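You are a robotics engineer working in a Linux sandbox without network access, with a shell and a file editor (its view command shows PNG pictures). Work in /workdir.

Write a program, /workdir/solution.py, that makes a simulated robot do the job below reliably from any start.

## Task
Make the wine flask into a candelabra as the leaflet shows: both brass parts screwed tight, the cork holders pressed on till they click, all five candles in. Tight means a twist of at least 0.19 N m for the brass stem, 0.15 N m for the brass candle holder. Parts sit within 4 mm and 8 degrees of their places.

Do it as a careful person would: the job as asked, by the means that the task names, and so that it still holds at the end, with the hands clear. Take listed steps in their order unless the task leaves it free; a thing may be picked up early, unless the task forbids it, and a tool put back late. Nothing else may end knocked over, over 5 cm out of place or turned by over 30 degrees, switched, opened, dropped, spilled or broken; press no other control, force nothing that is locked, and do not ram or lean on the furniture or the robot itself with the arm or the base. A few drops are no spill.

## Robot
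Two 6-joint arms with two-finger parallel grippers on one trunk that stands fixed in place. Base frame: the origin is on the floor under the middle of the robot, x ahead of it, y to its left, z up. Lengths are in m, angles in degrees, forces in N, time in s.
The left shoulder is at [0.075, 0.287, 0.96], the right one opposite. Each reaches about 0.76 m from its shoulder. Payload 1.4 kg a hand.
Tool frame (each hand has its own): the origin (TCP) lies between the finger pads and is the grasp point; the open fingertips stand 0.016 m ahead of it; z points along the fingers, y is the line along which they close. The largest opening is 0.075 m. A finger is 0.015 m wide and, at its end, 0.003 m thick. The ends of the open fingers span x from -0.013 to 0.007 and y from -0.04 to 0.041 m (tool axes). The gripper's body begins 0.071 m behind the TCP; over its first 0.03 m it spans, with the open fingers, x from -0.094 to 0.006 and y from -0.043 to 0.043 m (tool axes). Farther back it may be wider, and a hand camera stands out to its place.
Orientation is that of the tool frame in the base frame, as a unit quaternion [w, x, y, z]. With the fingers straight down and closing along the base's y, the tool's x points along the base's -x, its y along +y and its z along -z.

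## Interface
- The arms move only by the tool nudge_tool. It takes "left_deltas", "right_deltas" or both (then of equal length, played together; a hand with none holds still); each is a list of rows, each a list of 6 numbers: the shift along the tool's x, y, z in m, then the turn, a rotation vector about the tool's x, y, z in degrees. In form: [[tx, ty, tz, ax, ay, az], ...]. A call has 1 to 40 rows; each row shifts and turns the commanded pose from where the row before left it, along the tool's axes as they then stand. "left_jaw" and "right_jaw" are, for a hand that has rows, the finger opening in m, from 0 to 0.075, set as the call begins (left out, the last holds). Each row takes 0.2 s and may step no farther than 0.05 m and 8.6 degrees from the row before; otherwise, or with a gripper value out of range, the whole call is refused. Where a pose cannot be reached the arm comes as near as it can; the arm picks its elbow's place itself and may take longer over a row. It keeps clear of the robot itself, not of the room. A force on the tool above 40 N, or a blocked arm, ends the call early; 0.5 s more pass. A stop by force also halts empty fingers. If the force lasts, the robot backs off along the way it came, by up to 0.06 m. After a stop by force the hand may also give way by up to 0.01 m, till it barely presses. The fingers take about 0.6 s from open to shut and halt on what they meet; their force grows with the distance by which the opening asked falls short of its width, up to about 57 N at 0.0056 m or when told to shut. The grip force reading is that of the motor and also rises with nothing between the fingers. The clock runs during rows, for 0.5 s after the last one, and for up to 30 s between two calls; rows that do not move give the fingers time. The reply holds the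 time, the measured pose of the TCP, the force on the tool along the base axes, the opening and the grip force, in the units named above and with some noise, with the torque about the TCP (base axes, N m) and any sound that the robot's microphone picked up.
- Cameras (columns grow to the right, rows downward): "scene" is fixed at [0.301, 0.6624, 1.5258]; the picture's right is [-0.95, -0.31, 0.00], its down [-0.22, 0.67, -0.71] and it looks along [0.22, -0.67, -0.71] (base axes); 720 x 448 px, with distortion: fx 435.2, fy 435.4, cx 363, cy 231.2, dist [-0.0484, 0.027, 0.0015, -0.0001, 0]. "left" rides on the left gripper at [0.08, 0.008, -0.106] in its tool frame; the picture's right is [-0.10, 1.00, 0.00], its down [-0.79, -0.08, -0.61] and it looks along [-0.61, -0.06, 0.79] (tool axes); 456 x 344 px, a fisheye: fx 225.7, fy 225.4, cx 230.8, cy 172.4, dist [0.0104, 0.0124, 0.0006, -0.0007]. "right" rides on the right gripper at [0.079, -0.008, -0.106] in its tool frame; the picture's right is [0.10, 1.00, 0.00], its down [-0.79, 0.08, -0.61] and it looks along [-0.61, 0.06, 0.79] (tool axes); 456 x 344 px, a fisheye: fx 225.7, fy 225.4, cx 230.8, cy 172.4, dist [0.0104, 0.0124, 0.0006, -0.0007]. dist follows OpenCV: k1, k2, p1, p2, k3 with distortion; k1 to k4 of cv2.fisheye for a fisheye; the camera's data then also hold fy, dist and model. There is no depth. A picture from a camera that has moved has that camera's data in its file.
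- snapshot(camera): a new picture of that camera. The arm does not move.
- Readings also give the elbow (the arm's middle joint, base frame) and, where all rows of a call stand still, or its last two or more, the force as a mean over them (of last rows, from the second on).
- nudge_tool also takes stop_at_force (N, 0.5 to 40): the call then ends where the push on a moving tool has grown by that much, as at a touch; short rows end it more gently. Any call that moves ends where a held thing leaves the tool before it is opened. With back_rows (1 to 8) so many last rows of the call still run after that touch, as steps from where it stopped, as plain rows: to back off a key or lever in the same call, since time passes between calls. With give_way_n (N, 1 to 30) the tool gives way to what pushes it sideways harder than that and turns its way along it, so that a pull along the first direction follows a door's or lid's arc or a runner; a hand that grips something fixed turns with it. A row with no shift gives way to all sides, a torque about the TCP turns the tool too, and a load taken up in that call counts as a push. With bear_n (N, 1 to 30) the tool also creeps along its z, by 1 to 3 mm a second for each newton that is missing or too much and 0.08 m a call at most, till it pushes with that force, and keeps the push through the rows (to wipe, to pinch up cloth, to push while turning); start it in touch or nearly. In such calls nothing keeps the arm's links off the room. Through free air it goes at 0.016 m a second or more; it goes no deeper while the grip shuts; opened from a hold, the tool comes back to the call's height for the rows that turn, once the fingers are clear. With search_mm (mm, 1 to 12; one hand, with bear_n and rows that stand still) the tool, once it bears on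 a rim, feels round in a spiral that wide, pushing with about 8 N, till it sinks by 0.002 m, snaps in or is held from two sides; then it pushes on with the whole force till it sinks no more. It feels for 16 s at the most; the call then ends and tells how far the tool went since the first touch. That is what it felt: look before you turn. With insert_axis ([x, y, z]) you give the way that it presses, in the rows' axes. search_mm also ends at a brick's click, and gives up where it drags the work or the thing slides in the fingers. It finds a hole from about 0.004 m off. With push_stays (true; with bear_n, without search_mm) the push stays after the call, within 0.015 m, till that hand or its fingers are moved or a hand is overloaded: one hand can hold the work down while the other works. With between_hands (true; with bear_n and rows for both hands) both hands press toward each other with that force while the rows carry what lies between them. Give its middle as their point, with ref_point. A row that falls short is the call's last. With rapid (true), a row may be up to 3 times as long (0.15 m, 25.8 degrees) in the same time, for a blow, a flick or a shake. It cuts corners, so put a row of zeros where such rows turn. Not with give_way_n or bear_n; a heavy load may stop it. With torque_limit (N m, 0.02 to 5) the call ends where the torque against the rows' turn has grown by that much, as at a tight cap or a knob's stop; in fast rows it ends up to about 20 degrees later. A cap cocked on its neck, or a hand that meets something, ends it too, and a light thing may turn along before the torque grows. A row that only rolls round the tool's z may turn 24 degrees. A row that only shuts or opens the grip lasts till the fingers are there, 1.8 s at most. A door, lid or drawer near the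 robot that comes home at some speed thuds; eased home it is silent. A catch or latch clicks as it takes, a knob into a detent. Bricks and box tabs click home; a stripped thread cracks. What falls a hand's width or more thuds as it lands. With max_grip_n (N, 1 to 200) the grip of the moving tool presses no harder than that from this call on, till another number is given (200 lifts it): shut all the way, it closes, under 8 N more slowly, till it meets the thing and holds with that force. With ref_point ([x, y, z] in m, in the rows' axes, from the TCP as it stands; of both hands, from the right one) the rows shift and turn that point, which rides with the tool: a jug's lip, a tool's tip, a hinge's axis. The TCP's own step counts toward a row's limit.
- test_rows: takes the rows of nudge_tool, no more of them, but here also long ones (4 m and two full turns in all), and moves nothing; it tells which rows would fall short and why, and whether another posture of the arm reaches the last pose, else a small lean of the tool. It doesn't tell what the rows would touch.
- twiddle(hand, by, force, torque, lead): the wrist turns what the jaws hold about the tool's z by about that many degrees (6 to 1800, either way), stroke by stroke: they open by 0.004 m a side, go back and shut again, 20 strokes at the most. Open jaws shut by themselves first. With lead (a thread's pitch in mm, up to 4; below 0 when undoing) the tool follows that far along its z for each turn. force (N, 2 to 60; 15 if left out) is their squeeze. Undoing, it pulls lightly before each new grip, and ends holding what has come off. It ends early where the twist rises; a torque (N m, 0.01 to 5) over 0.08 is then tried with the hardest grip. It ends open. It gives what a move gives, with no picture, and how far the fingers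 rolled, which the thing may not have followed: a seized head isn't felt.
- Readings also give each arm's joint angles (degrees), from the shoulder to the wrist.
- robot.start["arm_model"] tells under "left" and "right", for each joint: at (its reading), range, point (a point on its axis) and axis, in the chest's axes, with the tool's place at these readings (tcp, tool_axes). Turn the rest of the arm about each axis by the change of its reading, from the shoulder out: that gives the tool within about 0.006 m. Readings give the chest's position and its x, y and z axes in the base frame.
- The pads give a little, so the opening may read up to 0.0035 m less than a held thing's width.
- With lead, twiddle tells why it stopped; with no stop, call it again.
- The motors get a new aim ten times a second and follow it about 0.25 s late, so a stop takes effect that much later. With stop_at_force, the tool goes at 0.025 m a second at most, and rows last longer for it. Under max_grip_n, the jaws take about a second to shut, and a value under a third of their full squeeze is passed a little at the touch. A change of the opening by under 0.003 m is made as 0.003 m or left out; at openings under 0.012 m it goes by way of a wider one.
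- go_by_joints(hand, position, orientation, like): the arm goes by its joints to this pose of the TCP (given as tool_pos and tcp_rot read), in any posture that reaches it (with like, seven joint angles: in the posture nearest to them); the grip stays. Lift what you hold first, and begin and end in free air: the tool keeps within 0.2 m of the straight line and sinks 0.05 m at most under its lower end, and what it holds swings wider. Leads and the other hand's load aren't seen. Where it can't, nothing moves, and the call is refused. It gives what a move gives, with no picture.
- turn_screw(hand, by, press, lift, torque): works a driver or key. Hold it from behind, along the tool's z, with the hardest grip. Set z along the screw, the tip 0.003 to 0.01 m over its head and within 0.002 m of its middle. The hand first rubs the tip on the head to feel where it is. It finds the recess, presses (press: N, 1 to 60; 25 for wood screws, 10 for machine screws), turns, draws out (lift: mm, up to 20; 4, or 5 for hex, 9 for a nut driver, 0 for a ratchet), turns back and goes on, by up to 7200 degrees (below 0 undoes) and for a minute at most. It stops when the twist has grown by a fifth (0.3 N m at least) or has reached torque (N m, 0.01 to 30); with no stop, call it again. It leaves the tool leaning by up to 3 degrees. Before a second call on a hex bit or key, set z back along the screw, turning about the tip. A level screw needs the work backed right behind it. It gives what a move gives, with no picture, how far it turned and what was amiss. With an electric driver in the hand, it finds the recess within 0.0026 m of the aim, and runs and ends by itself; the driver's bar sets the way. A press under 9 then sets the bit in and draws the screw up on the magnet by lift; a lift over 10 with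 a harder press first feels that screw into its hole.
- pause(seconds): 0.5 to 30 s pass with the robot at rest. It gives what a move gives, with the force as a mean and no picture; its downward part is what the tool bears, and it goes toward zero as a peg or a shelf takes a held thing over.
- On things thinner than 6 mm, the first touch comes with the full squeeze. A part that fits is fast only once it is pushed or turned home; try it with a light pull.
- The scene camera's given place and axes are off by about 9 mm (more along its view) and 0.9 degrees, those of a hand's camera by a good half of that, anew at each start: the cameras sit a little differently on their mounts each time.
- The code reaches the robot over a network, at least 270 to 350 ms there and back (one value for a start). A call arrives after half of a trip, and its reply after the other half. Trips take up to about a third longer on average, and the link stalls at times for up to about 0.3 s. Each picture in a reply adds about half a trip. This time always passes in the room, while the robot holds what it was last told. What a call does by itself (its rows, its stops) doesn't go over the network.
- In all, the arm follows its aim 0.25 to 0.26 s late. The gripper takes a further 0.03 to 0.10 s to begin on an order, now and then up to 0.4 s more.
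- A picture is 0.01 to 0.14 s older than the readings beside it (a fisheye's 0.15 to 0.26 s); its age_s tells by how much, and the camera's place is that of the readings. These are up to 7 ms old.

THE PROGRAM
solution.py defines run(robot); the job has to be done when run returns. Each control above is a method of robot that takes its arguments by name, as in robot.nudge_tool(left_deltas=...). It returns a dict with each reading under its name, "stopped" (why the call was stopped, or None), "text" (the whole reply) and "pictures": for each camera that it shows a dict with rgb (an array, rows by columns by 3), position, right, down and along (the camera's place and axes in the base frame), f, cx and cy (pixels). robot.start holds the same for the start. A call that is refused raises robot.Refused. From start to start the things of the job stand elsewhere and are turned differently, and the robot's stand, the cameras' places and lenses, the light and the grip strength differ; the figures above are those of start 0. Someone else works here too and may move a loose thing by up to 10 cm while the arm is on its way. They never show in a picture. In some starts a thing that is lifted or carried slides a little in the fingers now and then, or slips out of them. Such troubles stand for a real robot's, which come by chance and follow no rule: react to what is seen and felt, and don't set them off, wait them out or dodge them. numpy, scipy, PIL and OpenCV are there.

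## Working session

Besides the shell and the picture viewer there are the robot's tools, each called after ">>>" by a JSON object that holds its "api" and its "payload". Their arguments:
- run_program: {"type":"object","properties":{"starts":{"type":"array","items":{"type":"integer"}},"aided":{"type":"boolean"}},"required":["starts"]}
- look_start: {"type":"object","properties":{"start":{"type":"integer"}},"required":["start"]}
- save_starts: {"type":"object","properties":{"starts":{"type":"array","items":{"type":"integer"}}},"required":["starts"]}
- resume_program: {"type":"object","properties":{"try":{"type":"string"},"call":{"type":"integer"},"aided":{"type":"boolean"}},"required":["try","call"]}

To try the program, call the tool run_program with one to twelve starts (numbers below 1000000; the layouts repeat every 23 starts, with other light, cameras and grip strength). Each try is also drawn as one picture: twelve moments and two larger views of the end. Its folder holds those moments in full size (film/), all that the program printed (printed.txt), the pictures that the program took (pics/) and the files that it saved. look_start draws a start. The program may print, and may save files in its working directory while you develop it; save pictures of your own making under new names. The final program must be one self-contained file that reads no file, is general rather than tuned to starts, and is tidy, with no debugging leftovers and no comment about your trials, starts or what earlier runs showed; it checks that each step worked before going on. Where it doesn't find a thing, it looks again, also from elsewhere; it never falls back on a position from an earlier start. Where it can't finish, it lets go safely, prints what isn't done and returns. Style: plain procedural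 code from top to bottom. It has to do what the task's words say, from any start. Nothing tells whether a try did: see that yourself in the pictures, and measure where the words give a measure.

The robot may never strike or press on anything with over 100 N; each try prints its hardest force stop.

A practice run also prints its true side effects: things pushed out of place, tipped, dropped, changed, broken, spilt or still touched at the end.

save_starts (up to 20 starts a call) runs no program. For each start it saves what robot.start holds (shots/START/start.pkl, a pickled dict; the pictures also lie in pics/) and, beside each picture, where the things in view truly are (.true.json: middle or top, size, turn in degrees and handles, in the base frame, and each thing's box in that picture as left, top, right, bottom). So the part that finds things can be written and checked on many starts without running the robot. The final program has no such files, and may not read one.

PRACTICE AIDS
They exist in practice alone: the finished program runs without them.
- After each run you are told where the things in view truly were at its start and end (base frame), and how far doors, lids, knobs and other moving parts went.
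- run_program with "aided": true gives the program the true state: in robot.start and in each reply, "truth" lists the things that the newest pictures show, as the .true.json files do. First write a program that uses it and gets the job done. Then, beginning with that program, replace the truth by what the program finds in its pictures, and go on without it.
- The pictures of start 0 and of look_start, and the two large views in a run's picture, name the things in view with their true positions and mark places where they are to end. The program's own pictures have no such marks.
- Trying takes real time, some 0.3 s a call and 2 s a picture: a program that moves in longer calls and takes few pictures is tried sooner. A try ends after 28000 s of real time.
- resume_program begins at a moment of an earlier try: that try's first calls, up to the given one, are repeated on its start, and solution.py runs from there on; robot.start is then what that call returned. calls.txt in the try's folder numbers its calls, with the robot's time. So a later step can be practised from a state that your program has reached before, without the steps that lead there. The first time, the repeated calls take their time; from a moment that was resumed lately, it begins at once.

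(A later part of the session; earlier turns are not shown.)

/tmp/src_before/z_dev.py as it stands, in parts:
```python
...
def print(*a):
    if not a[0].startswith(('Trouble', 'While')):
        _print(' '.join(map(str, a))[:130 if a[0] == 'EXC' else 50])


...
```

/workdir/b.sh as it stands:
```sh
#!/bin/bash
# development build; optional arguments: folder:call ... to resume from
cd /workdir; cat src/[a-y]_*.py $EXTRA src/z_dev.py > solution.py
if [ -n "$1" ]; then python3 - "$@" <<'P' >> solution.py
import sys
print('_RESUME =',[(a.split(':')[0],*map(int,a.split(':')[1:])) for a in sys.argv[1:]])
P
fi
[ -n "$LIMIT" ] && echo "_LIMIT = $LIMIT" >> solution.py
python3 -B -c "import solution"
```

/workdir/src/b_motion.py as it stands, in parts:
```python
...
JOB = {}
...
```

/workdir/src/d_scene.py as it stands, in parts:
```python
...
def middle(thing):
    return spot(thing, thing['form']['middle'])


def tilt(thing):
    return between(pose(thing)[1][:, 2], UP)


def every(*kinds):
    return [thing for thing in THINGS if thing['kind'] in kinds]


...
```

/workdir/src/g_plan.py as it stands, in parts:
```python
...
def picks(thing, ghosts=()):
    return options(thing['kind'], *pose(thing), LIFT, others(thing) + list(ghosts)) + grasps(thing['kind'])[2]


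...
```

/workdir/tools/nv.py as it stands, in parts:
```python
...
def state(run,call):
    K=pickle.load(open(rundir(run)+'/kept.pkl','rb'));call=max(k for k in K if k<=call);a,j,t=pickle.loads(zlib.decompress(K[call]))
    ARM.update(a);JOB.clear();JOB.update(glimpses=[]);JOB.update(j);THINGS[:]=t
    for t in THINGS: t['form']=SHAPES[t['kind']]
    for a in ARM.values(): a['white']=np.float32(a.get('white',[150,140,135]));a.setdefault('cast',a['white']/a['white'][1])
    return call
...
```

```bash
cd /workdir && cat src/h_task.py; cat exp/drop.py; cat /tmp/a.py; cat tools/cover.py
```

```text
# ---------------------------------------------------------------- looking round

SURVEY = [(300, 120, 0, 3, 75), (370, 240, -25, 12, 0), (300, 400, 0, 0, 75),       # the left hand's x, y, yaw,
          (370, 300, 45, 20, 40), (430, 120, 10, 27, 0)]                            # pitch and opening


def survey():
    """Each hand looks over its half of the table, at several openings so that it gets to know its fingers."""
    JOB['surveyed'] = False
    for hand in HANDS:
        p, R = tool(hand)
        if p[2] < 990:
            glide(hand, np.r_[p[:2], 1000], R, step=30)
    for hand in sorted(HANDS, key=lambda hand: SIDE[hand] * tool(hand)[0][1]):
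        park(hand)
    for hand in HANDS:
        for x, y, yaw, pitch, opening in SURVEY:
            travel(hand, np.array([x, -SIDE[hand] * y, 1005]), attitude(-SIDE[hand] * yaw, pitch))
            grip(hand, opening)
            study(photograph(hand))
        park(hand)
    JOB['surveyed'] = True


def look_at(target, slopes=(45, 85), *view):
    """Studies a spot of the table from above, with whichever hand sees it better."""
    hand = face(HANDS, target + 15 * UP, slopes, *view)
    if hand:
        study(photograph(hand))
        park(hand)


def likeliest_place(kinds):
    """Where to look next for these kinds of things: where one was glimpsed, or into the least seen corner."""
    possible = (JOB['inside'] > 15) & (JOB['leaflet'] > 10) & (JOB['clutter'] > 10)
    possible &= (GRID[..., 0] < 790) & (abs(GRID[..., 1] + 40) < 560)
    vacant = possible & (clearance(GRID, THINGS) > 12)
    chance = cv2.GaussianBlur(vacant * JOB['unseen'] * (1.1 - JOB['bare']), (0, 0), 8) * vacant
    for kind, point, score in JOB['glimpses']:
        if kind in kinds and clearance(point[None], every(kind) if kind in JOB['fallen'] else THINGS)[0] > 20:
            near = np.exp(-(norm((GRID - point)[..., :2]) / 15) ** 2)
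            chance = np.maximum(chance, 100 * (score - 0.38) * near * possible * JOB['unseen'])
    return GRID.reshape(-1, 3)[chance.argmax()]


def search(kinds, views):
    """Looks around till all things of these kinds are known, from farther away for the long ones."""
    for _ in range(views):
        for kind, count in KIT.items():
            ranked = sorted(every(kind), key=lambda thing: -thing['belief'] - 9 * thing['mounted'])
            for thing in ranked[count:]:
                say('surplus', kind, middle(thing))
                forget(thing)
                JOB['unseen'] += norm(GRID - middle(thing)) < 60
        missing = [kind for kind in kinds if len(every(kind)) < KIT[kind]]
        if not missing:
            return
        target = likeliest_place(missing)
        say('search', missing, target)
        JOB['unseen'] *= np.where(norm(GRID - target) < 70, 0.4, 1)
        look_at(target, (45, 85), NEAR + 0.65 * max(SHAPES[kind]['size'].max() for kind in missing))


def examine(thing):
    """Takes a close look at a part that has fallen, toward one of its ends if it lies on its side."""
    look_at(middle(thing), (35, 55), NEAR + 0.5 * thing['form']['size'].max(), 2 * np.cross(thing['R'][:, 2], UP))
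    thing['examined'] = True


def mislay(thing):
    """Gives up what was known of a thing, so that it is searched for anew, first of all nearby."""
    JOB.update(unseen=0.03 + np.exp(-(norm((GRID - middle(thing))[..., :2]) / 150) ** 2), glimpses=[])
    forget(thing)


def lose(thing, why):
    """Breaks off a step for a thing that is missing. A candle gets a second chance, as its rack may have moved."""
    thing['belief'] -= 1
    if thing['parent'] not in every('rack') or thing['belief'] < -2:
        mislay(thing)
    raise RuntimeError('the %s %s' % (NAMES[thing['kind']], why))


# ---------------------------------------------------------------- picking up and putting down

IN_FINGERS = np.diag([1.5, 0.4, 1.5, 2, 3, 2])      # how a thing may lie off in the fingers
PIVOTED = np.diag([0, 0, 0, 0, 9, 0])               # what the other hand's camera can tell of a slip
SLID = np.c_[np.diag([1, 0.5, 1, 5, 9, 5]), [4.2, 0, 2.8, 0, 0, 0]]     # and what the hand's own can


def about_pinch(thing, spread):
    """The spread of a held thing's pose when it shifts in the fingers and turns about their tips."""
    return np.r_[spread[:3] + np.radians(np.cross(spread[3:].T, thing['p'] - PINCH)).T, spread[3:]]


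def fetch(thing, hand, grasp):
    """Picks a thing up, looking at it again and again on the way down."""
    width, _, squeeze, weight = HOLDS[thing['kind']]
    if any(arm['held'] for arm in ARM.values()):
        raise RuntimeError('a hand is not free')
    keep()
    say('fetch', thing['kind'], hand, middle(thing).round(), 'pitch', between(pose(thing)[1] @ grasp[1][:, 2], -UP).round())
    park(OTHER[hand])
    grip(hand, wide(thing['kind']))
    travel(hand, spot(thing, grasp[0]) + LIFT * UP, pose(thing)[1] @ grasp[1])
    heights = [LIFT, 20, 0.3]
    while heights:
        picture, expected = photograph(hand), middle(thing)
        track(picture, ARM[hand]['fingers'], least=0.45)
        take_bearings(picture, thing)
        fit = track(picture, thing, least=0.42, upset=8 * ON_TABLE)
        if heights[0] > 10 and fit['shown'] > 0.45 and not fit['good']:
            lose(thing, 'is not where it was')
        if heights[0] > 10 and turned_round(picture, thing):
            raise RuntimeError('the %s lies the other way round' % NAMES[thing['kind']])
        p, R = spot(thing, grasp[0]), pose(thing)[1] @ grasp[1]
        say('  at', heights[0], (tool(hand)[0] - p).round(1), 'moved', (middle(thing) - expected).round(1))
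        if norm(middle(thing) - expected) < 5:
            heights.pop(0)
        if heights:
            glide(hand, p + heights[0] * UP, R, step=6, still=1)
    if norm(tool(hand)[0] - p) > 22:
        raise RuntimeError('something is in the way to the %s' % NAMES[thing['kind']])
    centre_on(hand, p + R @ PINCH, 1.2)
    grip(hand, 0, squeeze)
    say('  got', ARM[hand]['opening'], (tool(hand)[0] - p).round(1))
    if not dict(dark=3, pale=3, stem=17).get(thing['kind'], width - 6) < ARM[hand]['opening'] < width + 5:
        let_go(hand, thing, LIFT)
        lose(thing, 'was not caught')
    thing['lay'] = pose(thing)[1]
    hang(thing, hand, np.zeros(6))
    if thing['kind'] in WOODEN and abs(thing['R'][1, 2]) > 0.7:     # the fingers square an arm that is taken askew
        squared = turn_onto(thing['R'][:, 2], np.sign(thing['R'][1, 2]) * np.eye(3)[1])
        thing.update(p=PINCH + squared @ (thing['p'] - PINCH), R=squared @ thing['R'])
    loosen(thing, about_pinch(thing, IN_FINGERS))
    thing['p'][1] -= (thing['p'] + thing['R'] @ (grasp[0] + grasp[1] @ PINCH))[1]
    ARM[hand].update(held=thing, load=weight * UP)
    p, R = tool(hand)
    glide(hand, p + (20 if thing['kind'] == 'flask' else LIFT) * UP, R, still=3)
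    check_hold(photograph(hand), thing)


def check_hold(picture, thing):
    """Makes sure that a thing is still in the fingers, and sees how it lies there."""
    hand = thing['parent']
    if ARM[hand]['opening'] < 2:
        ARM[hand].update(held=None, load=0 * UP)
        JOB['fallen'].add(thing['kind'])
        lose(thing, 'slipped out of the fingers')
    loosen(thing, about_pinch(thing, 0.1 * IN_FINGERS))
    fit = track(picture, thing, least=0.4, upset=about_pinch(thing, SLID if picture['hand'] == hand else PIVOTED))
    say('  hold', picture['hand'][0], '%.2f %.0f' % (fit['score'], fit['surprise']), fit['upset'], thing['p'].round(1), thing['R'][:, 2].round(2))
    return fit['good']


def let_go(hand, thing, rise):
    """Takes the strain off the arm, opens the fingers and lifts them away."""
    ARM[hand].update(held=None, load=0 * UP)
    relax(hand)
    p, R = tool(hand)
    grip(hand, wide(thing['kind']))
    glide(hand, p + rise * UP, R, still=3)


def put_down(thing, p, R):
    """Stands a held thing on the table."""
    hand = thing['parent']
    R = handiest(thing, p, R, LIFT)
    say('put', thing['kind'], p.round())
    if thing['kind'] == 'flask':
        glide(hand, *holding(thing, p + 20 * UP, R), still=3)
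    else:
        travel(hand, *holding(thing, p + LIFT * UP, R))
    for height in (8, 0):
        picture = photograph(hand)
        take_bearings(picture)
        check_hold(picture, thing)
        glide(hand, *holding(thing, p + height * UP, R), step=8 if height else 3, touching=not height)
    while ARM[hand]['load'][2] > 2:
        ARM[hand]['load'] -= 5 * UP
        glide(hand, *holding(thing, p, R), touching=True)
    place(thing, None, *settle(thing['kind'], middle(thing), pose(thing)[1]), 3 * ON_TABLE)
    let_go(hand, thing, LIFT)
    picture = photograph(hand)
    take_bearings(picture, thing)
    chart(picture)
    if not track(picture, thing, least=0.42, upset=8 * ON_TABLE)['good']:
        JOB['fallen'].add(thing['kind'])
        lose(thing, 'is not where it was put')


def loose_parts():
    return [thing for thing in THINGS if thing['parent'] is None and thing['kind'] not in ('flask', 'rack')]


def hindrance(thing):
    """The nearest loose part that can be taken away, if it is loose parts that bar the way to this one."""
    near = sorted((clearance(middle(thing)[None], [other])[0], other['number'], other) for other in loose_parts())
    near = [other for distance, _, other in near if distance < 80]
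    if options(thing['kind'], *pose(thing), LIFT, others(thing, *near)).min() < picks(thing).min() == np.inf:
        return next((other for other in near if picks(other).min() < np.inf), None)
    return None


def shift(thing, ghosts, goal=np.zeros((1, 1, 1))):
    """Moves a part to a free place, if it can to one from which it can be taken to its goal or to a better place.
    A wooden arm that has to be turned over is let go tilted, and falls the rest of the way."""
    kind, here, plans = thing['kind'], picks(thing), []
    for p, R in free_places(thing, ghosts, 90) if np.isfinite(here.min()) else ():
        there = options(kind, p, R, LIFT, others(thing) + ghosts)
        onward = best_grasp(kind, there + grasps(kind)[2], goal)[0]
        prospect = min(onward, 70 - 5 * R[2, 2] - np.isfinite(there).any(2).sum() / 20)
        if kind in WOODEN and tilt(thing) > 45 and abs(R[2, 2]) > 0.7:
            p, R = rest(kind, p, R @ spin(0, 23))
            there = options(kind, p, R, LIFT, others(thing) + ghosts)
        goal = np.minimum(goal, there + onward + 5)
        cost, hand, grasp = best_grasp(kind, here, there)
        plans.append((cost + 2 * prospect + norm(p - middle(thing)) / 300, len(plans), hand, grasp, p, R))
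        if len(plans) > 11 and min(plans)[0] < 25:
            break
    if not plans or np.isinf(min(plans)[0]):
        raise RuntimeError('the %s cannot be got at' % NAMES[kind])
    _, _, hand, grasp, p, R = min(plans)
    say('shift', kind, min(plans)[0], len(plans))
    fetch(thing, hand, grasp)
    put_down(thing, p, R)


# ---------------------------------------------------------------- bringing the flask within reach of both hands

# The room that the candelabra will take, with the narrow strip between it and the robot.
CROWN = shape(drum(108, 212, 262) + drum(29, 180, 290) + loft(*[(z, -250, 0, -100, 100) for z in (0, 20)]))


def ghost(form, p):
    return dict(form=form, parent=None, p=p, R=np.eye(3))


def in_the_way(flask, site):
    way = np.linspace(flask['p'], site, 12)
    return [thing for thing in loose_parts() + every('rack')
            if clearance(way[1:], [thing]).min() < min(76, clearance(way[:1], [thing])[0])]


def choose_site(flask):
    """A place before the robot that takes the least clearing."""
    stuck = [thing for thing in loose_parts() if np.isinf(picks(thing).min())] + every('rack')
    sites = []
    for site in np.stack(np.mgrid[370:451:10, -60:41:10, TABLE:TABLE + 1], -1).reshape(-1, 3):
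        near = [thing for thing in loose_parts() + every('rack') if clearance(site[None], [thing])[0] < 90]
        cost = sum(50 if thing in stuck else 0.5 for thing in in_the_way(flask, site) + near)
        cost += norm((site[:2] - [400, -10]) / [22, 30]) ** 2 + max(0, 68 - on_grid(JOB['inside'], site))
        sites.append((cost, *site))
    return np.array(min(sites)[1:])


def make_room(flask, site):
    """Moves the parts that lie in the flask's way, and those that the candelabra will bar the way to."""
    ghosts = [ghost(CROWN, site)] + [ghost(flask['form'], p) for p in np.linspace(flask['p'], site, 5)]
    for thing in sorted(loose_parts(), key=lambda thing: picks(thing).min()):
        if thing in in_the_way(flask, site) or picks(thing, ghosts).min() > picks(thing).min() + 2.5:
            shift(thing, ghosts)


def set_flask():
    if not every('flask'):
        survey()
    if not every('flask'):
        raise RuntimeError('the flask was not found')
    search(KIT, 10)
    flask = every('flask')[0]
    site = choose_site(flask)
    say('site', site, 'from', flask['p'].round())
    if norm(site - flask['p']) > 20:
        make_room(flask, site)
        pitch = between(grasps('flask')[1][..., 2], -UP)
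        there = options('flask', site, flask['R'], LIFT, others(flask)) + ((pitch - 20) / 8) ** 2
        cost, hand, grasp = best_grasp('flask', picks(flask), there)
        if np.isinf(cost) or in_the_way(flask, site):
            raise RuntimeError('the flask cannot be moved')
        fetch(flask, hand, grasp)
        put_down(flask, site, np.eye(3))
    flask['mounted'] = True


def lay_out():
    search(KIT, 8)
    for flask in every('flask'):
        make_room(flask, flask['p'])




_SEATS = dict(stem=(189, 12), pan=(206.5, 60), dark=(217, 49.6), pale=(217, 42.6), bead=(231, 35.6), holder=(261.5, 5), dish=(231, 12.4), cork=(233, 10.4), red=(249, 12), white=(274, 12))
_T = {}


def _goal(kind):
    z, entry = _SEATS[kind]
    base = dict(parent=None, p=every('flask')[0]['p'].copy(), R=np.eye(3))
    return base, z * UP + (kind in ('dish', 'cork', 'red')) * PEG * level(_T['way']), entry


def _hover(thing):
    base, seat, entry = _goal(thing['kind'])
    p, R = seat_pose(thing['kind'], base, seat)
    return holding(thing, p + (entry + HOVER) * UP, handiest(thing, p, R, entry + HOVER))


def toss(kind):
    _T.update(way=90 * DICE.integers(4), ok=False)
    for t in THINGS:
        t['mounted'] = t['kind'] == 'flask'
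    KIT[kind] = _KIT[kind] - _T.get(kind, 0)
    if not KIT[kind]:
        return
    thing = bring(kind, *_goal(kind))
    hand = thing['parent']
    path = route(hand, *_hover(thing))
    q = np.concatenate([np.linspace(a, b, int(norm((b - a) * SWEEP) / 5) + 2) for a, b in zip(path, path[1:])])
    legs = np.concatenate([[k] * (int(norm((b - a) * SWEEP) / 5) + 2) for k, (a, b) in enumerate(zip(path, path[1:]))])
    n = int(DICE.uniform(0.1, 0.7) * len(q))
    take(hand, np.r_[path[:legs[n] + 1], q[n:n + 1]])
    p, R = tool(hand)
    swing = DICE.choice([-1, 1]) * DICE.uniform(45, 70) * (pose(thing)[1][:, 0] if kind in WOODEN else level(DICE.uniform(0, 360)))
    for s in (1, -1, 0.6, -0.6):
        path = route(hand, p + 30 * UP, turn(s * swing) @ R)
        if path is not None:
            take(hand, path)
            break
    say('TOSS', kind, middle(thing).round(), tilt(thing))
    ARM[hand].update(held=None, load=0 * UP)
    grip(hand, OPEN)
    JOB['fallen'].add(kind)
    mislay(thing)
    for t in every(kind):
        t['mounted'] = True
    _T['ok'] = True
    clear_hands()


def regain(kind):
    if not _T['ok']:
        return
    if len(every(kind)) < KIT[kind]:
        search([kind], 3)
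    thing = bring(kind, *_goal(kind))
    hand = thing['parent']
    travel(hand, *_hover(thing))
    check_hold(photograph(hand), thing)
    near = min(_LOG[-1][2].get('truth') or [dict(centre=[0, 0, 0], name='?', tilt=-1)], key=lambda t: norm(np.array(t.get('centre', [0, 0, 0])) * 1e3 - middle(thing)))
    say('RESULT', kind, near['name'], near['tilt'], norm(np.array(near['centre']) * 1e3 - middle(thing)), JOB['setbacks'])
    _T['ok'] = False
    clear_hands()


def attempt(action, *arguments):
    _WANT.update(range(14, 2000))
    for count in range(7):
        JOB['setbacks'] = count + (action is regain)
        try:
            for thing in every('flask', 'rack') if JOB['setbacks'] else ():
                look_at(middle(thing))
            action(*arguments)
            return True
        except Exception as trouble:
            say('TROUBLE', trouble, '' if isinstance(trouble, RuntimeError) else _tb.format_exc())
            clear_hands()
            keep()
            if count > 5 or 'was found' in str(trouble):
                break
    say('RESULT FAILED', action.__name__, arguments)
    if action is regain and len(every(*arguments)) < KIT[arguments[0]]:
        _T[arguments[0]] = _T.get(arguments[0], 0) + 1
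        KIT[arguments[0]] -= 1
    return True


def seed():
    global DICE
    DICE = np.random.default_rng(int(abs(every('flask')[0]['p'][1]) * 1000))
    order = ['dark', 'holder', 'pan', 'pale', 'dish', 'stem', *DICE.permutation(['cork', 'bead', 'red', 'white'])[:2]]
    JOB['steps'] += [('%s %s' % (f.__name__, kind), f, str(kind)) for kind in DICE.permutation(order) for f in (toss, regain)]


_KIT = dict(KIT)
STEPS[2:] = [('seed', seed)]
from fc import *
import nv
nv.say=lambda *a:None
half=int(sys.argv[1]);ims=[]
for n,case in enumerate(cases(52)+cases(53)):
    kind=case['kind']
    if kind not in sys.argv[2].split() or n%2!=half: continue
    L,P,get=rlog(case['run']);out=[]
    for k in range(case['pic']+1,case['end']+1):
        if not any(t['kind']==kind and not t['mounted'] and t['parent'] is None for t in pickle.loads(P[k][0]['things'])[0]): continue
        try: pic=scene_at(case['run'],k)
        except KeyError: continue
        t=[t for t in every(kind) if not t['mounted']][0]
        take_bearings(pic,t);loosen(t,ON_TABLE*2);f=track(pic,t,least=.42,upset=8*ON_TABLE)
        if not f['good']: continue
        T=[x for x in P[k][1].get('truth') or [] if TRUE_NAMES.get(x['name'])==kind and norm(np.array(x['centre'])*1e3-middle(t))<35] or [dict(tilt=-1)]
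        p,R=pose(t)
        out.append('%d:t%d/%d,h%d:%+.2f'%(k,tilt(t),T[0]['tilt'],heading(R[:,2])*(30<tilt(t)<150),right_way_round(pic,t,None)))
        if len(out)>7: break
    print(case['run'],kind,'  '.join(out),flush=True)
import nv
from nv import *
import sys
G=nv.__dict__
G['say']=lambda *a:None
LOG=[]
def fetch(thing,hand,grasp):
    LOG.append('%s%.0f'%(hand[0],between(pose(thing)[1]@grasp[1][:,2],-UP)))
def put_down(thing,p,R):
    p2,R2=settle(thing['kind'],p+R@thing['form']['middle'],R if R[2,2]>-.8 or R[2,2]<-.99 else R@spin(0,60));thing.update(p=p2,R=R2);LOG.append('>%.0f'%between(R[:,2],UP))
G.update(fetch=fetch,put_down=put_down,search=lambda *a:None)
run,call,N=sys.argv[1],int(sys.argv[2]),int(sys.argv[3])
rng=np.random.default_rng(1)
for spec in sys.argv[4:]:
    kind,tl=spec.split(':');tl=float(tl);res=[];nsh=[]
    for n in range(N):
        state(run,call);JOB['setbacks']=1
        t=[t for t in every(kind) if not t['mounted']][0];t['parent']=None
        while True:
            c=np.r_[rng.uniform([290,-450],[600,400]),TABLE]
            p,R=settle(kind,c,spin(2,rng.uniform(0,360))@spin(0,tl))
            if clearance(p+t['form']['skin']@R.T,others(t)).min()>3 and on_grid(JOB['inside'],c)>15: break
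        t.update(p=p,R=R)
        if kind=='stem': args=(every('flask')[0],189*UP,12)
        elif kind in('cork','red') or (kind=='dish' and mounted('holder')):
            args=(mounted('dark')[0],np.array([PEG*rng.choice([-1,1]),0,dict(cork=16,red=32,dish=14)[kind]]),12)
        else: args=(every('stem')[0],dict(pan=22,dark=32.4,pale=32.4,bead=46.4,dish=70.4,holder=77)[kind]*UP,ROD-dict(pan=22,dark=32.4,pale=39,bead=46.4,dish=70.4,holder=77)[kind])
        LOG.clear();t0=time.time();ok=False
        for sb in (1,2,4,6):
            JOB['setbacks']=sb
            try: bring(kind,*args);ok=True;break
            except RuntimeError as e: LOG.append('!'+str(e)[-6:])
        res.append(ok);nsh.append(sum('>' in x for x in LOG))
        if not ok or any('!' in x for x in LOG) or N<4: print('  ',spec,c[:2].round(),'head %.0f'%heading(R[:,2]),ok,' '.join(LOG),'%.0fs'%(time.time()-t0),flush=True)
    print(spec,sum(res),'of',N,nsh,flush=True)
```

```bash
cd /workdir && cat src/i_mount.py
```

```text
# ---------------------------------------------------------------- putting parts on

HOVER = 16
LEAN = 0.1
ON_SEAT = np.array([0.3, 0.3, 0.4, 1, 1, 0])        # how a part may sit off on its seat
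SWIVEL = np.array([0.2, 0.2, 0.5, 0.3, 0.3, 5])     # a wooden arm is also free to turn there
SLANT = np.array([0.2, 0.2, 0, 2.5, 2.5, 0])        # and a candle to lean


def seat_pose(kind, base, seat, height=0.0):
    """The pose of a part this high over its seat. The dark arm goes along the table, the pale one across it."""
    R = pose(base)[1] if kind == 'pale' else turn_onto(UP, pose(base)[1][:, 2])
    return spot(base, seat + height * UP), R @ spin(2, 90)


def bring(kind, base, seat, entry):
    """Picks up the handiest part of a kind so that it can go on its seat, if need be after shifting it."""
    for count in range(1, 6):
        if len(every(kind)) < KIT[kind]:
            search([kind], 12 if len(every(kind)) == len(mounted(kind)) else 2)
        for thing in every(kind):
            if kind in JOB['fallen'] and 'agreement' in thing and not thing.get('examined'):
                examine(thing)
        parts = [thing for thing in every(kind) if not thing['mounted']]
        if not parts:
            raise RuntimeError('no %s was found' % NAMES[kind])
        parts = [thing for thing in parts if thing['parent'] is base] or parts
        goal = options(kind, *seat_pose(kind, base, seat), entry + HOVER, others(*parts))
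        goal += np.where(grasps(kind)[2] < 4, 0, np.inf)
        plans = [(*best_grasp(kind, picks(thing), goal), thing) for thing in parts]
        cost, hand, grasp, thing = min(plans, key=lambda plan: plan[0])
        if cost < picks(thing).min() + (goal + grasps(kind)[2]).min() + 3 * count ** 2:
            say('bring', kind, cost)
            fetch(thing, hand, grasp)
            return thing
        thing = min(parts, key=lambda thing: picks(thing).min())
        if other := hindrance(thing):
            shift(other, [ghost(SHAPES['flask'], middle(thing) - 50 * UP)])
        else:
            shift(thing, [], goal)
    raise RuntimeError('no way was found to bring the %s' % NAMES[kind])


def sight_work(picture, focus, *but):
    """Fits the candelabra as a whole, so that its small parts aren't mistaken for something behind them."""
    parts = [thing for kind in KIT for thing in mounted(kind) if thing not in but]
    fit = track(picture, as_one(picture, parts, focus), least=0.4, upset=6 * ON_TABLE)
    say('  see all', picture['hand'][0], '%.2f %.0f' % (fit['score'], fit['surprise']), fit['upset'])
    return fit['good']


def inspect(hand, focus):
    """Looks at a point of the candelabra and at the part that is held there. Tells whether both were seen."""
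    picture = photograph(hand)
    seen = sight_work(picture, focus)
    parts = [(clearance(focus[None], [thing])[0], thing['number'], thing) for thing in mounted(*KIT)]
    for distance, _, thing in sorted(parts):
        if distance < 50:
            whole = thing['kind'] in WOODEN and norm((focus - middle(thing))[:2]) < 20
            fit = track(picture, thing, None if whole else focus, 0.45)
            say('  see', thing['kind'], hand[0], '%.2f %.0f' % (fit['score'], fit['surprise']))
            seen |= fit['good']
    if ARM[OTHER[hand]]['held']:
        pinch = spot(OTHER[hand], PINCH)
        track(picture, as_one(picture, [ARM[OTHER[hand]]['fingers']], pinch), pinch, 0.4)
    return all([check_hold(picture, arm['held']) for arm in ARM.values() if arm['held']]) and seen


def offset(thing, base, seat, height=0.0):
    """How far a part is from this height over its seat, by what both hands see."""
    if not any([inspect(hand, spot(base, seat + height * UP)) for hand in (thing['parent'], OTHER[thing['parent']])]):
        raise RuntimeError('the %s and its seat cannot be seen' % NAMES[thing['kind']])
    return pose(thing)[0] - spot(base, seat + height * UP)


def watch(hand, target, sink, sideways):
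    """Takes a hand to where its camera sees the other hand's work, from the side or more from the front."""
    closing = tool(OTHER[hand])[1][:, 1]
    face([hand], target, (5, 25), NEAR, np.cross(closing, UP) if sideways else 1.3 * closing, sink)


def line_up(thing, base, seat, entry, symmetry, bias):
    """Brings a held part just over where it goes on, so that the arc of a dip meets that place."""
    hand, off = thing['parent'], offset(thing, base, seat, entry)
    for count in range(7):
        mouth, R = seat_pose(thing['kind'], base, seat, entry)
        arc = jacobian(hand, joints(hand), thing['p'])[:3, 1]
        miss = norm(off - bias - off[2] * arc / arc[2])
        askew = between(pose(thing)[1][:, 2], R[:, 2])
        say('  line', off.round(2), 'miss %.2f askew %.1f' % (miss, askew))
        if miss < 0.4 + 0.03 * count and askew < 2.5 and 0.8 < off[2] < 8:
            return
        if miss > 5 or askew > 2.5:
            glide(hand, *holding(thing, mouth + (7 if askew < 5 else 12) * UP, R @ symmetry), step=3)
        elif not 1.5 < off[2] < 7:
            dip(hand, thing['p'], off[2] - 4.5)
        trim(hand, thing['p'], mouth + bias, 0.3 if miss < 2 else 0.8, arc)
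        off = offset(thing, base, seat, entry)


def enter(thing, base, seat, entry, symmetry):
    """Gets a held part started on its rod, peg or socket. After a miss it looks from another side,
    as it does at once for the pale arm, which hides the rod from the hand that holds it."""
    hand = thing['parent']
    for count in range(-(thing['kind'] == 'pale'), 6):
        watch(OTHER[hand], spot(base, seat + (entry - 8) * UP), entry + HOVER, count % 2 == 0)
        line_up(thing, base, seat, entry, symmetry, 0.2 * max(count - 1, 0) * level(137.5 * count))
        if count < 0:
            continue
        if not dip(hand, thing['p'], pose(thing)[0][2] - spot(base, seat + (entry - min(entry, 6)) * UP)[2]):
            say('  wiggle', (pose(thing)[0] - spot(base, seat + entry * UP)).round(1))
            wiggle(hand)
        loosen(mounted('flask')[0], 0.4 * ON_TABLE)
        off = offset(thing, base, seat, entry)
        say('  DIP', thing['kind'], count, off.round(1), lag(hand).round(1))
        if norm(off[:2]) < 2.5 and off[2] < (0.7 - norm(off[:2]) if thing['kind'] == 'cork' else -2.5):
            return
        dip(hand, thing['p'], off[2] - 5)
        loosen(thing, about_pinch(thing, IN_FINGERS))
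    raise RuntimeError('the %s does not go on' % NAMES[thing['kind']])


def lower(thing, base, seat, height):
    """Slides a held part, which its rod or socket guides, to this height over its seat."""
    hand = thing['parent']
    p, R = tool(hand)
    drop = pose(thing)[0][2] - spot(base, seat + height * UP)[2]
    if abs(drop) > 12:
        glide(hand, p - drop * pose(base)[1][:, 2], R, step=4, touching=True)
        drop -= p[2] - tool(hand)[0][2]
    if abs(drop) > 1.5 and not dip(hand, thing['p'], drop):
        wiggle(hand)


def square(pale, dark, seat, symmetry):
    """Turns the pale arm on the rod, just over the dark one, till their notches face each other."""
    lower(pale, dark, seat, 19)
    for _ in range(4):
        offset(pale, dark, seat, 14)
        p, R = seat_pose('pale', dark, seat, 19)
        skew = turn_vector(pose(pale)[1] @ (R @ symmetry).T)
        say('  skew', skew, (pose(pale)[0] - p).round(1))
        if norm(skew / [2, 2, 0.8]) < 1:
            return
        glide(pale['parent'], *holding(pale, p, R @ symmetry), step=3, touching=True)


def rock(thing, p, R, angle):
    """Rocks a held part round and round about this pose, which levers it off an edge."""
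    hand, phase = thing['parent'], np.linspace(0, 720, 25)
    leans = angle * np.sin(np.radians(phase / 4))[:, None] * (level(phase) + 0.3 * level(1.5 * phase)[:, :1] * UP)
    follow(hand, [aim(hand, *holding(thing, p, turn(lean) @ R))[0] for lean in leans], touching=True)


def slide_down(thing, base, seat, symmetry):
    """Takes a part that is started on its rod, peg or socket down to its seat."""
    for count in range(12):
        if count % 4 == 0 and thing['kind'] == 'pale':
            square(thing, base, seat, symmetry)
        lower(thing, base, seat, 0)
        height = offset(thing, base, seat)[2]
        say('  down', (pose(thing)[0] - spot(base, seat)).round(1), turn_vector(pose(thing)[1] @ (seat_pose(thing['kind'], base, seat)[1] @ symmetry).T).round(1))
        if height < 3:
            return
        if count % 4 < 3:
            p, R = seat_pose(thing['kind'], base, seat, height - 5)
            rock(thing, p, R @ symmetry, 3 + 1.5 * (count % 4))
    raise RuntimeError('the %s does not go down' % NAMES[thing['kind']])


def press(hand):
    """Bears down on what a hand holds, harder and harder till it clicks, and steers against any drift.
    The push leans a little toward the flask's foot, so that the flask doesn't tip."""
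    p, R = tool(hand)
    lean, steer = LEAN * level(heading(mounted('flask')[0]['p'] - p)), 0 * UP
    for push in np.arange(3, 31, 1.5):
        moved = tool(hand)[0] - p
        if JOB['clicks'] or norm(moved / [10, 10, 22]) > 1:
            break
        steer = steer - 0.12 * moved * [1, 1, 0]
        ARM[hand]['load'] = steer + push * (lean - UP)
        q = aim(hand, p + moved * UP, R)[0]
        play(hand, [q + bearing(hand, q) + FRICTION * [0, 1, 0, 0, 0, 0]], still=2)
    say('  PRESS', push, JOB['clicks'], (tool(hand)[0] - p).round(1))
    ARM[hand]['load'] = 0 * UP
    relax(hand)


def click_on(cork, base, seat, symmetry):
    """Presses a cork holder that is started on its peg till it clicks."""
    hand = cork['parent']
    for _ in range(3):
        press(hand)
        if JOB['clicks']:
            return
        off = offset(cork, base, seat)
        say('  no click', off.round(1))
        if norm(off[:2]) > 4:
            break
        p, R = seat_pose('cork', base, seat, off[2] - 3)
        rock(cork, p, R @ symmetry, 3)
    if norm(off) > 3:
        raise RuntimeError('the cork holder does not click on')


def sits(thing, hand):
    """Tells whether a hand's camera shows a part on its seat."""
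    picture, seat = photograph(hand), thing['p']
    sight_work(picture, middle(thing), thing)
    for other in mounted(*KIT):
        if other is not thing and norm(middle(other) - middle(thing)) < 100 and other['kind'] != 'dark':
            track(picture, other)
    if thing['kind'] in WOODEN:
        fit = track(picture, thing, least=0.4, upset=SWIVEL, of=(mounted('dark') + [thing])[0])
    else:
        fit = track(picture, thing, least=0.4, upset=[1, 1, 4, 4, 4, 0])
    say('  ON', thing['kind'], hand[0], '%.2f %.2f %.2f' % (fit['score'], fit['colour'], fit['shown']), fit['upset'], (thing['p'] - seat).round(1), tilt(thing).round(1))
    upright = tilt(thing) < (12 if thing['kind'] in CANDLES else 9)
    return fit['good'] and fit['colour'] > 0.15 and norm(thing['p'] - seat) < 3 and upright


def is_on(thing):
    """Looks from several sides whether a part is on its seat."""
    for hand, slopes in zip(HANDS * 2, ((10, 30), (10, 30), (30, 60), (30, 60))):
        park(OTHER[hand])
        if face([hand], middle(thing), slopes) and sits(thing, hand):
            return True
    return False


def fell_on(kind, base, seat):
    """Tells whether a part that went missing lies on its seat."""
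    if kind not in JOB['fallen'] or len(every(kind)) >= KIT[kind]:
        return False
    thing = add(kind, base, seat, pose(base)[1].T @ seat_pose(kind, base, seat)[1], ON_SEAT)
    try:
        thing['mounted'] = is_on(thing)
    finally:
        if not thing['mounted']:
            forget(thing)
    return thing['mounted']


def mount(kind, base, seat, entry):
    """Puts a part on its seat. It meets its rod, peg or socket at the height entry over that seat."""
    if len(every(kind)) < KIT[kind]:
        search([kind], 3)
    if fell_on(kind, base, seat):
        return
    thing = bring(kind, base, seat, entry)
    hand = thing['parent']
    p, R = seat_pose(kind, base, seat)
    symmetry = R.T @ handiest(thing, p, R, entry + HOVER)
    travel(hand, *holding(thing, p + (entry + HOVER) * UP, R @ symmetry))
    JOB['clicks'] = 0
    enter(thing, base, seat, entry, symmetry)
    if kind == 'cork':
        click_on(thing, base, seat, symmetry)
    else:
        slide_down(thing, base, seat, symmetry)
    hang(thing, base, ON_SEAT + SWIVEL * (kind == 'dark') / 3 + SLANT * (kind in CANDLES))
    R = turn_onto(thing['R'][:, 2], UP) @ thing['R']
    if kind == 'pale':
        R = spin(2, 90 * np.sign(R[1, 0]))
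    thing.update(p=seat.copy(), R=R, mounted=True)
    let_go(hand, thing, min(entry + HOVER, 35))
    if not any([sits(thing, looking) for looking in HANDS]) and not is_on(thing):
        JOB['fallen'].add(kind)
        lose(thing, 'did not stay on')


# ---------------------------------------------------------------- screwing

THREADS = {'stem': (184.5, 3), 'holder': (73.5, 1)}         # height when screwed down, and pitch


def twist(hand):
    """The clockwise torque that the hand exerts, judged by how far the joints trail their commands."""
    q = joints(hand)
    J = jacobian(hand, q, PINCH) * np.repeat([np.degrees(1e-3), 1], 3)[:, None]
    way = np.linalg.solve(J, [0, 0, 0, 0, 0, -1])
    torques = (lag(hand) - bearing(hand, q) - FRICTION * np.tanh(20 * way)) * STIFFNESS
    likely = np.diag([3, 3, 6, 0.1, 0.1, 1]) ** 2
    noise = np.diag(FRICTION * STIFFNESS * [0.4, 0.6, 0.6, 0.5, 0.2, 0.15]) ** 2
    return -(likely @ J @ np.linalg.solve(J.T @ likely @ J + noise, torques))[5]


def waist(thing):
    return spot(thing, (HOLDS[thing['kind']][1][0] + 1) * UP)


def sight_screwed(thing, hand):
    """Sees how deep a brass part is on its thread. The wooden arms are no help, as they may have turned along."""
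    picture = photograph(hand)
    seen = sight_work(picture, waist(thing), thing, *mounted(*WOODEN))
    return track(picture, thing, waist(thing), 0.45)['good'] or seen


def reach_for(thing):
    """Puts the open fingers over a mounted part, at the start of the widest clockwise stroke that a hand can make."""
    kind, plans = thing['kind'], []
    for hand in HANDS:
        for pitch in (25, 30, 35):
            yaws = heading(middle(thing) - SHOULDER[hand]) + np.arange(55, -51, -5)
            R = attitude(yaws, pitch)
            cost = efforts(hand, kind, waist(thing) - R @ PINCH, R, 20, others(thing))
            R = max(np.split(R, np.flatnonzero(cost > 8)), key=len)[1:]
            plans.append((-len(R), np.median(cost), hand, pitch, R))
    _, _, hand, _, stroke = min(plans)
    if len(stroke) < 5:
        raise RuntimeError('the %s cannot be got at' % NAMES[kind])
    park(OTHER[hand])
    grip(hand, wide(kind))
    travel(hand, waist(thing) - stroke[0] @ PINCH + 20 * UP, stroke[0])
    sight_screwed(thing, hand)
    return hand, stroke


def wring(thing, hand, stroke, limit):
    """Grips a mounted part and turns it through a stroke, or till the twist passes a limit. The hand bears down,
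    so that the thread takes and the flask stays put. Returns the twists, and how far the flask was dragged."""
    flask = mounted('flask')[0]
    loosen(thing, [0.05, 0.05, 0.4, 0.1, 0.1, 0])
    if not sight_screwed(thing, hand):
        raise RuntimeError('the %s cannot be seen' % NAMES[thing['kind']])
    if norm((spot(hand, PINCH) - waist(thing)) / [5, 5, 12]) > 1:
        glide(hand, waist(thing) - stroke[0] @ PINCH, stroke[0], step=4)
    centre_on(hand, waist(thing), 1.8)
    grip(hand, 0)
    if ARM[hand]['opening'] < HOLDS[thing['kind']][0] - 6:
        raise RuntimeError('the %s was not caught' % NAMES[thing['kind']])
    centre, felt = np.r_[waist(thing)[:2], spot(hand, PINCH)[2]], []
    ARM[hand]['load'] = -8 * UP
    for R in np.array_split(stroke, len(stroke) // 6 + 1):
        follow(hand, aim(hand, centre - R @ PINCH, R)[0], touching=True, still=0)
        felt.append(twist(hand))
        if felt[-1] > limit or norm((spot(hand, PINCH) - centre)[:2]) > 9:
            break
    ARM[hand]['load'] = 0 * UP
    relax(hand)
    drift = (spot(hand, PINCH) - centre) * [1, 1, 0]
    say('  stroke', np.array(felt), thing['p'].round(1), flask['p'].round(1), ARM[hand]['opening'], drift.round(1))
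    if norm(drift) > 3:
        flask['p'] += drift
    loosen(flask, (0.3 + 0.4 * norm(drift)) * ON_TABLE)
    grip(hand, wide(thing['kind']))
    return felt, norm(drift)


def screw(kind):
    """Turns a brass part clockwise, stroke by stroke, till it is down and takes a twist well over what is asked."""
    thing, (down, pitch) = mounted(kind)[0], THREADS[kind]
    hand, stroke = reach_for(thing)
    say('screw', kind, hand, len(stroke))
    advance = pitch * norm(turn_vector(stroke[-1] @ stroke[0].T)) / 360
    felt, free, stiff = [], 0.15, 0
    for _ in range(int(6 / advance) + 4):
        twists, dragged = wring(thing, hand, stroke, free + 0.35)
        felt += twists
        free = min(np.median(felt[:12] + [0.15] * 4), 0.3)
        firm = max(twists) > free + 0.35
        stiff = (stiff + 1) * (firm or (max(twists) if dragged > 5 else min(felt[-3:])) > free + 0.22)
        if (firm or stiff > 1) and thing['p'][2] < down + 1.1 * stiff:
            R = tool(hand)[1]
            glide(hand, waist(thing) - R @ PINCH + 20 * UP, R)
            sight_screwed(thing, hand)
            return
        if stiff > 2:
            raise RuntimeError('the %s jams on its thread' % NAMES[kind])
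        thing['p'][2] -= 0 if stiff else np.clip(thing['p'][2] - down, 0, 0.7 * advance)
        follow(hand, aim(hand, waist(thing) - stroke @ PINCH, stroke)[0][::-1], still=2)
    raise RuntimeError('the %s does not get tight' % NAMES[kind])


def find_cross():
    """Sees how far the wooden arms have turned along with the screwing."""
    arms = mounted('dark') + mounted('pale')
    for hand in HANDS:
        park(OTHER[hand])
        face([hand], middle(arms[0]) + 30 * UP, (30, 60))
        picture = photograph(hand)
        solids = blockers(hand, *arms)
        spread = np.diag([2, 2, 2, 0.5, 0.5, 2.5]) ** 2
        fits = [[match(picture, arm['form'], pose(arm)[0], R @ pose(arm)[1], spread, solids) for arm in arms]
                for R in spin(2, np.arange(0, 180, 6))]
        scores = [dark['score'] + pale['score'] + 0.1 * (dark['colour'] + pale['colour']) for dark, pale in fits]
        say('cross', np.array(scores))
        loosen(mounted('flask')[0], 2 * ON_TABLE)
        arms[0]['R'] = spin(2, 6 * np.argmax(scores)) @ arms[0]['R']
        loosen(arms[0], 0.6 * SWIVEL)
        take_bearings(picture)
        if not any([track(picture, arm)['good'] for arm in arms]):
            raise RuntimeError('the wooden arms cannot be seen')
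        say('  heading', [heading(pose(arm)[1][:, 0]).round(1) for arm in arms])
```

```bash
cd /workdir && cat py; cat > /tmp/s.py <<'E'
import nv
from nv import *
nv.say=lambda *a:None
for run,call in (('53_217',380),('53_209',560)):
    try:
        state(run,call)
    except Exception as e:
        print(run,e);continue
    for sb in (1,3,6):
        JOB['setbacks']=sb
        for t in every('dark'):
            t0=time.time();print(run,sb,middle(t).round(),tilt(t).round(),picks(t).min(),'%.1fs'%(time.time()-t0))
E
(timeout 200 ./py /tmp/s.py > /tmp/s.out 2>&1 &) ; timeout 250 ./py tools/cover.py 50_219 299 4 dark:90 dark:180; cat /tmp/s.out
```

```text
#!/bin/bash
rm -f /workdir/v/a.png; PYTHONPATH=$PYTHONPATH:/workdir/tools:/workdir OPENBLAS_NUM_THREADS=1 python3 "$@"
dark:90 4 of 4 [2, 2, 3, 1]
dark:180 4 of 4 [3, 2, 3, 3]
53_217 1 [591. 152. 749.] 90.0 inf 0.0s
53_217 3 [591. 152. 749.] 90.0 inf 0.0s
53_217 6 [591. 152. 749.] 90.0 47.75878304005963 0.0s
53_209 1 [629.  -7. 757.] 90.0 41.478285770130356 0.0s
53_209 3 [629.  -7. 757.] 90.0 41.478285770130356 0.0s
53_209 6 [629.  -7. 757.] 90.0 41.478285770130356 0.0s
```

```bash
cd /workdir && cp -r src old/src054 && LIMIT=2400 EXTRA=exp/drop.py ./b.sh
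```

```text
(no output)
```

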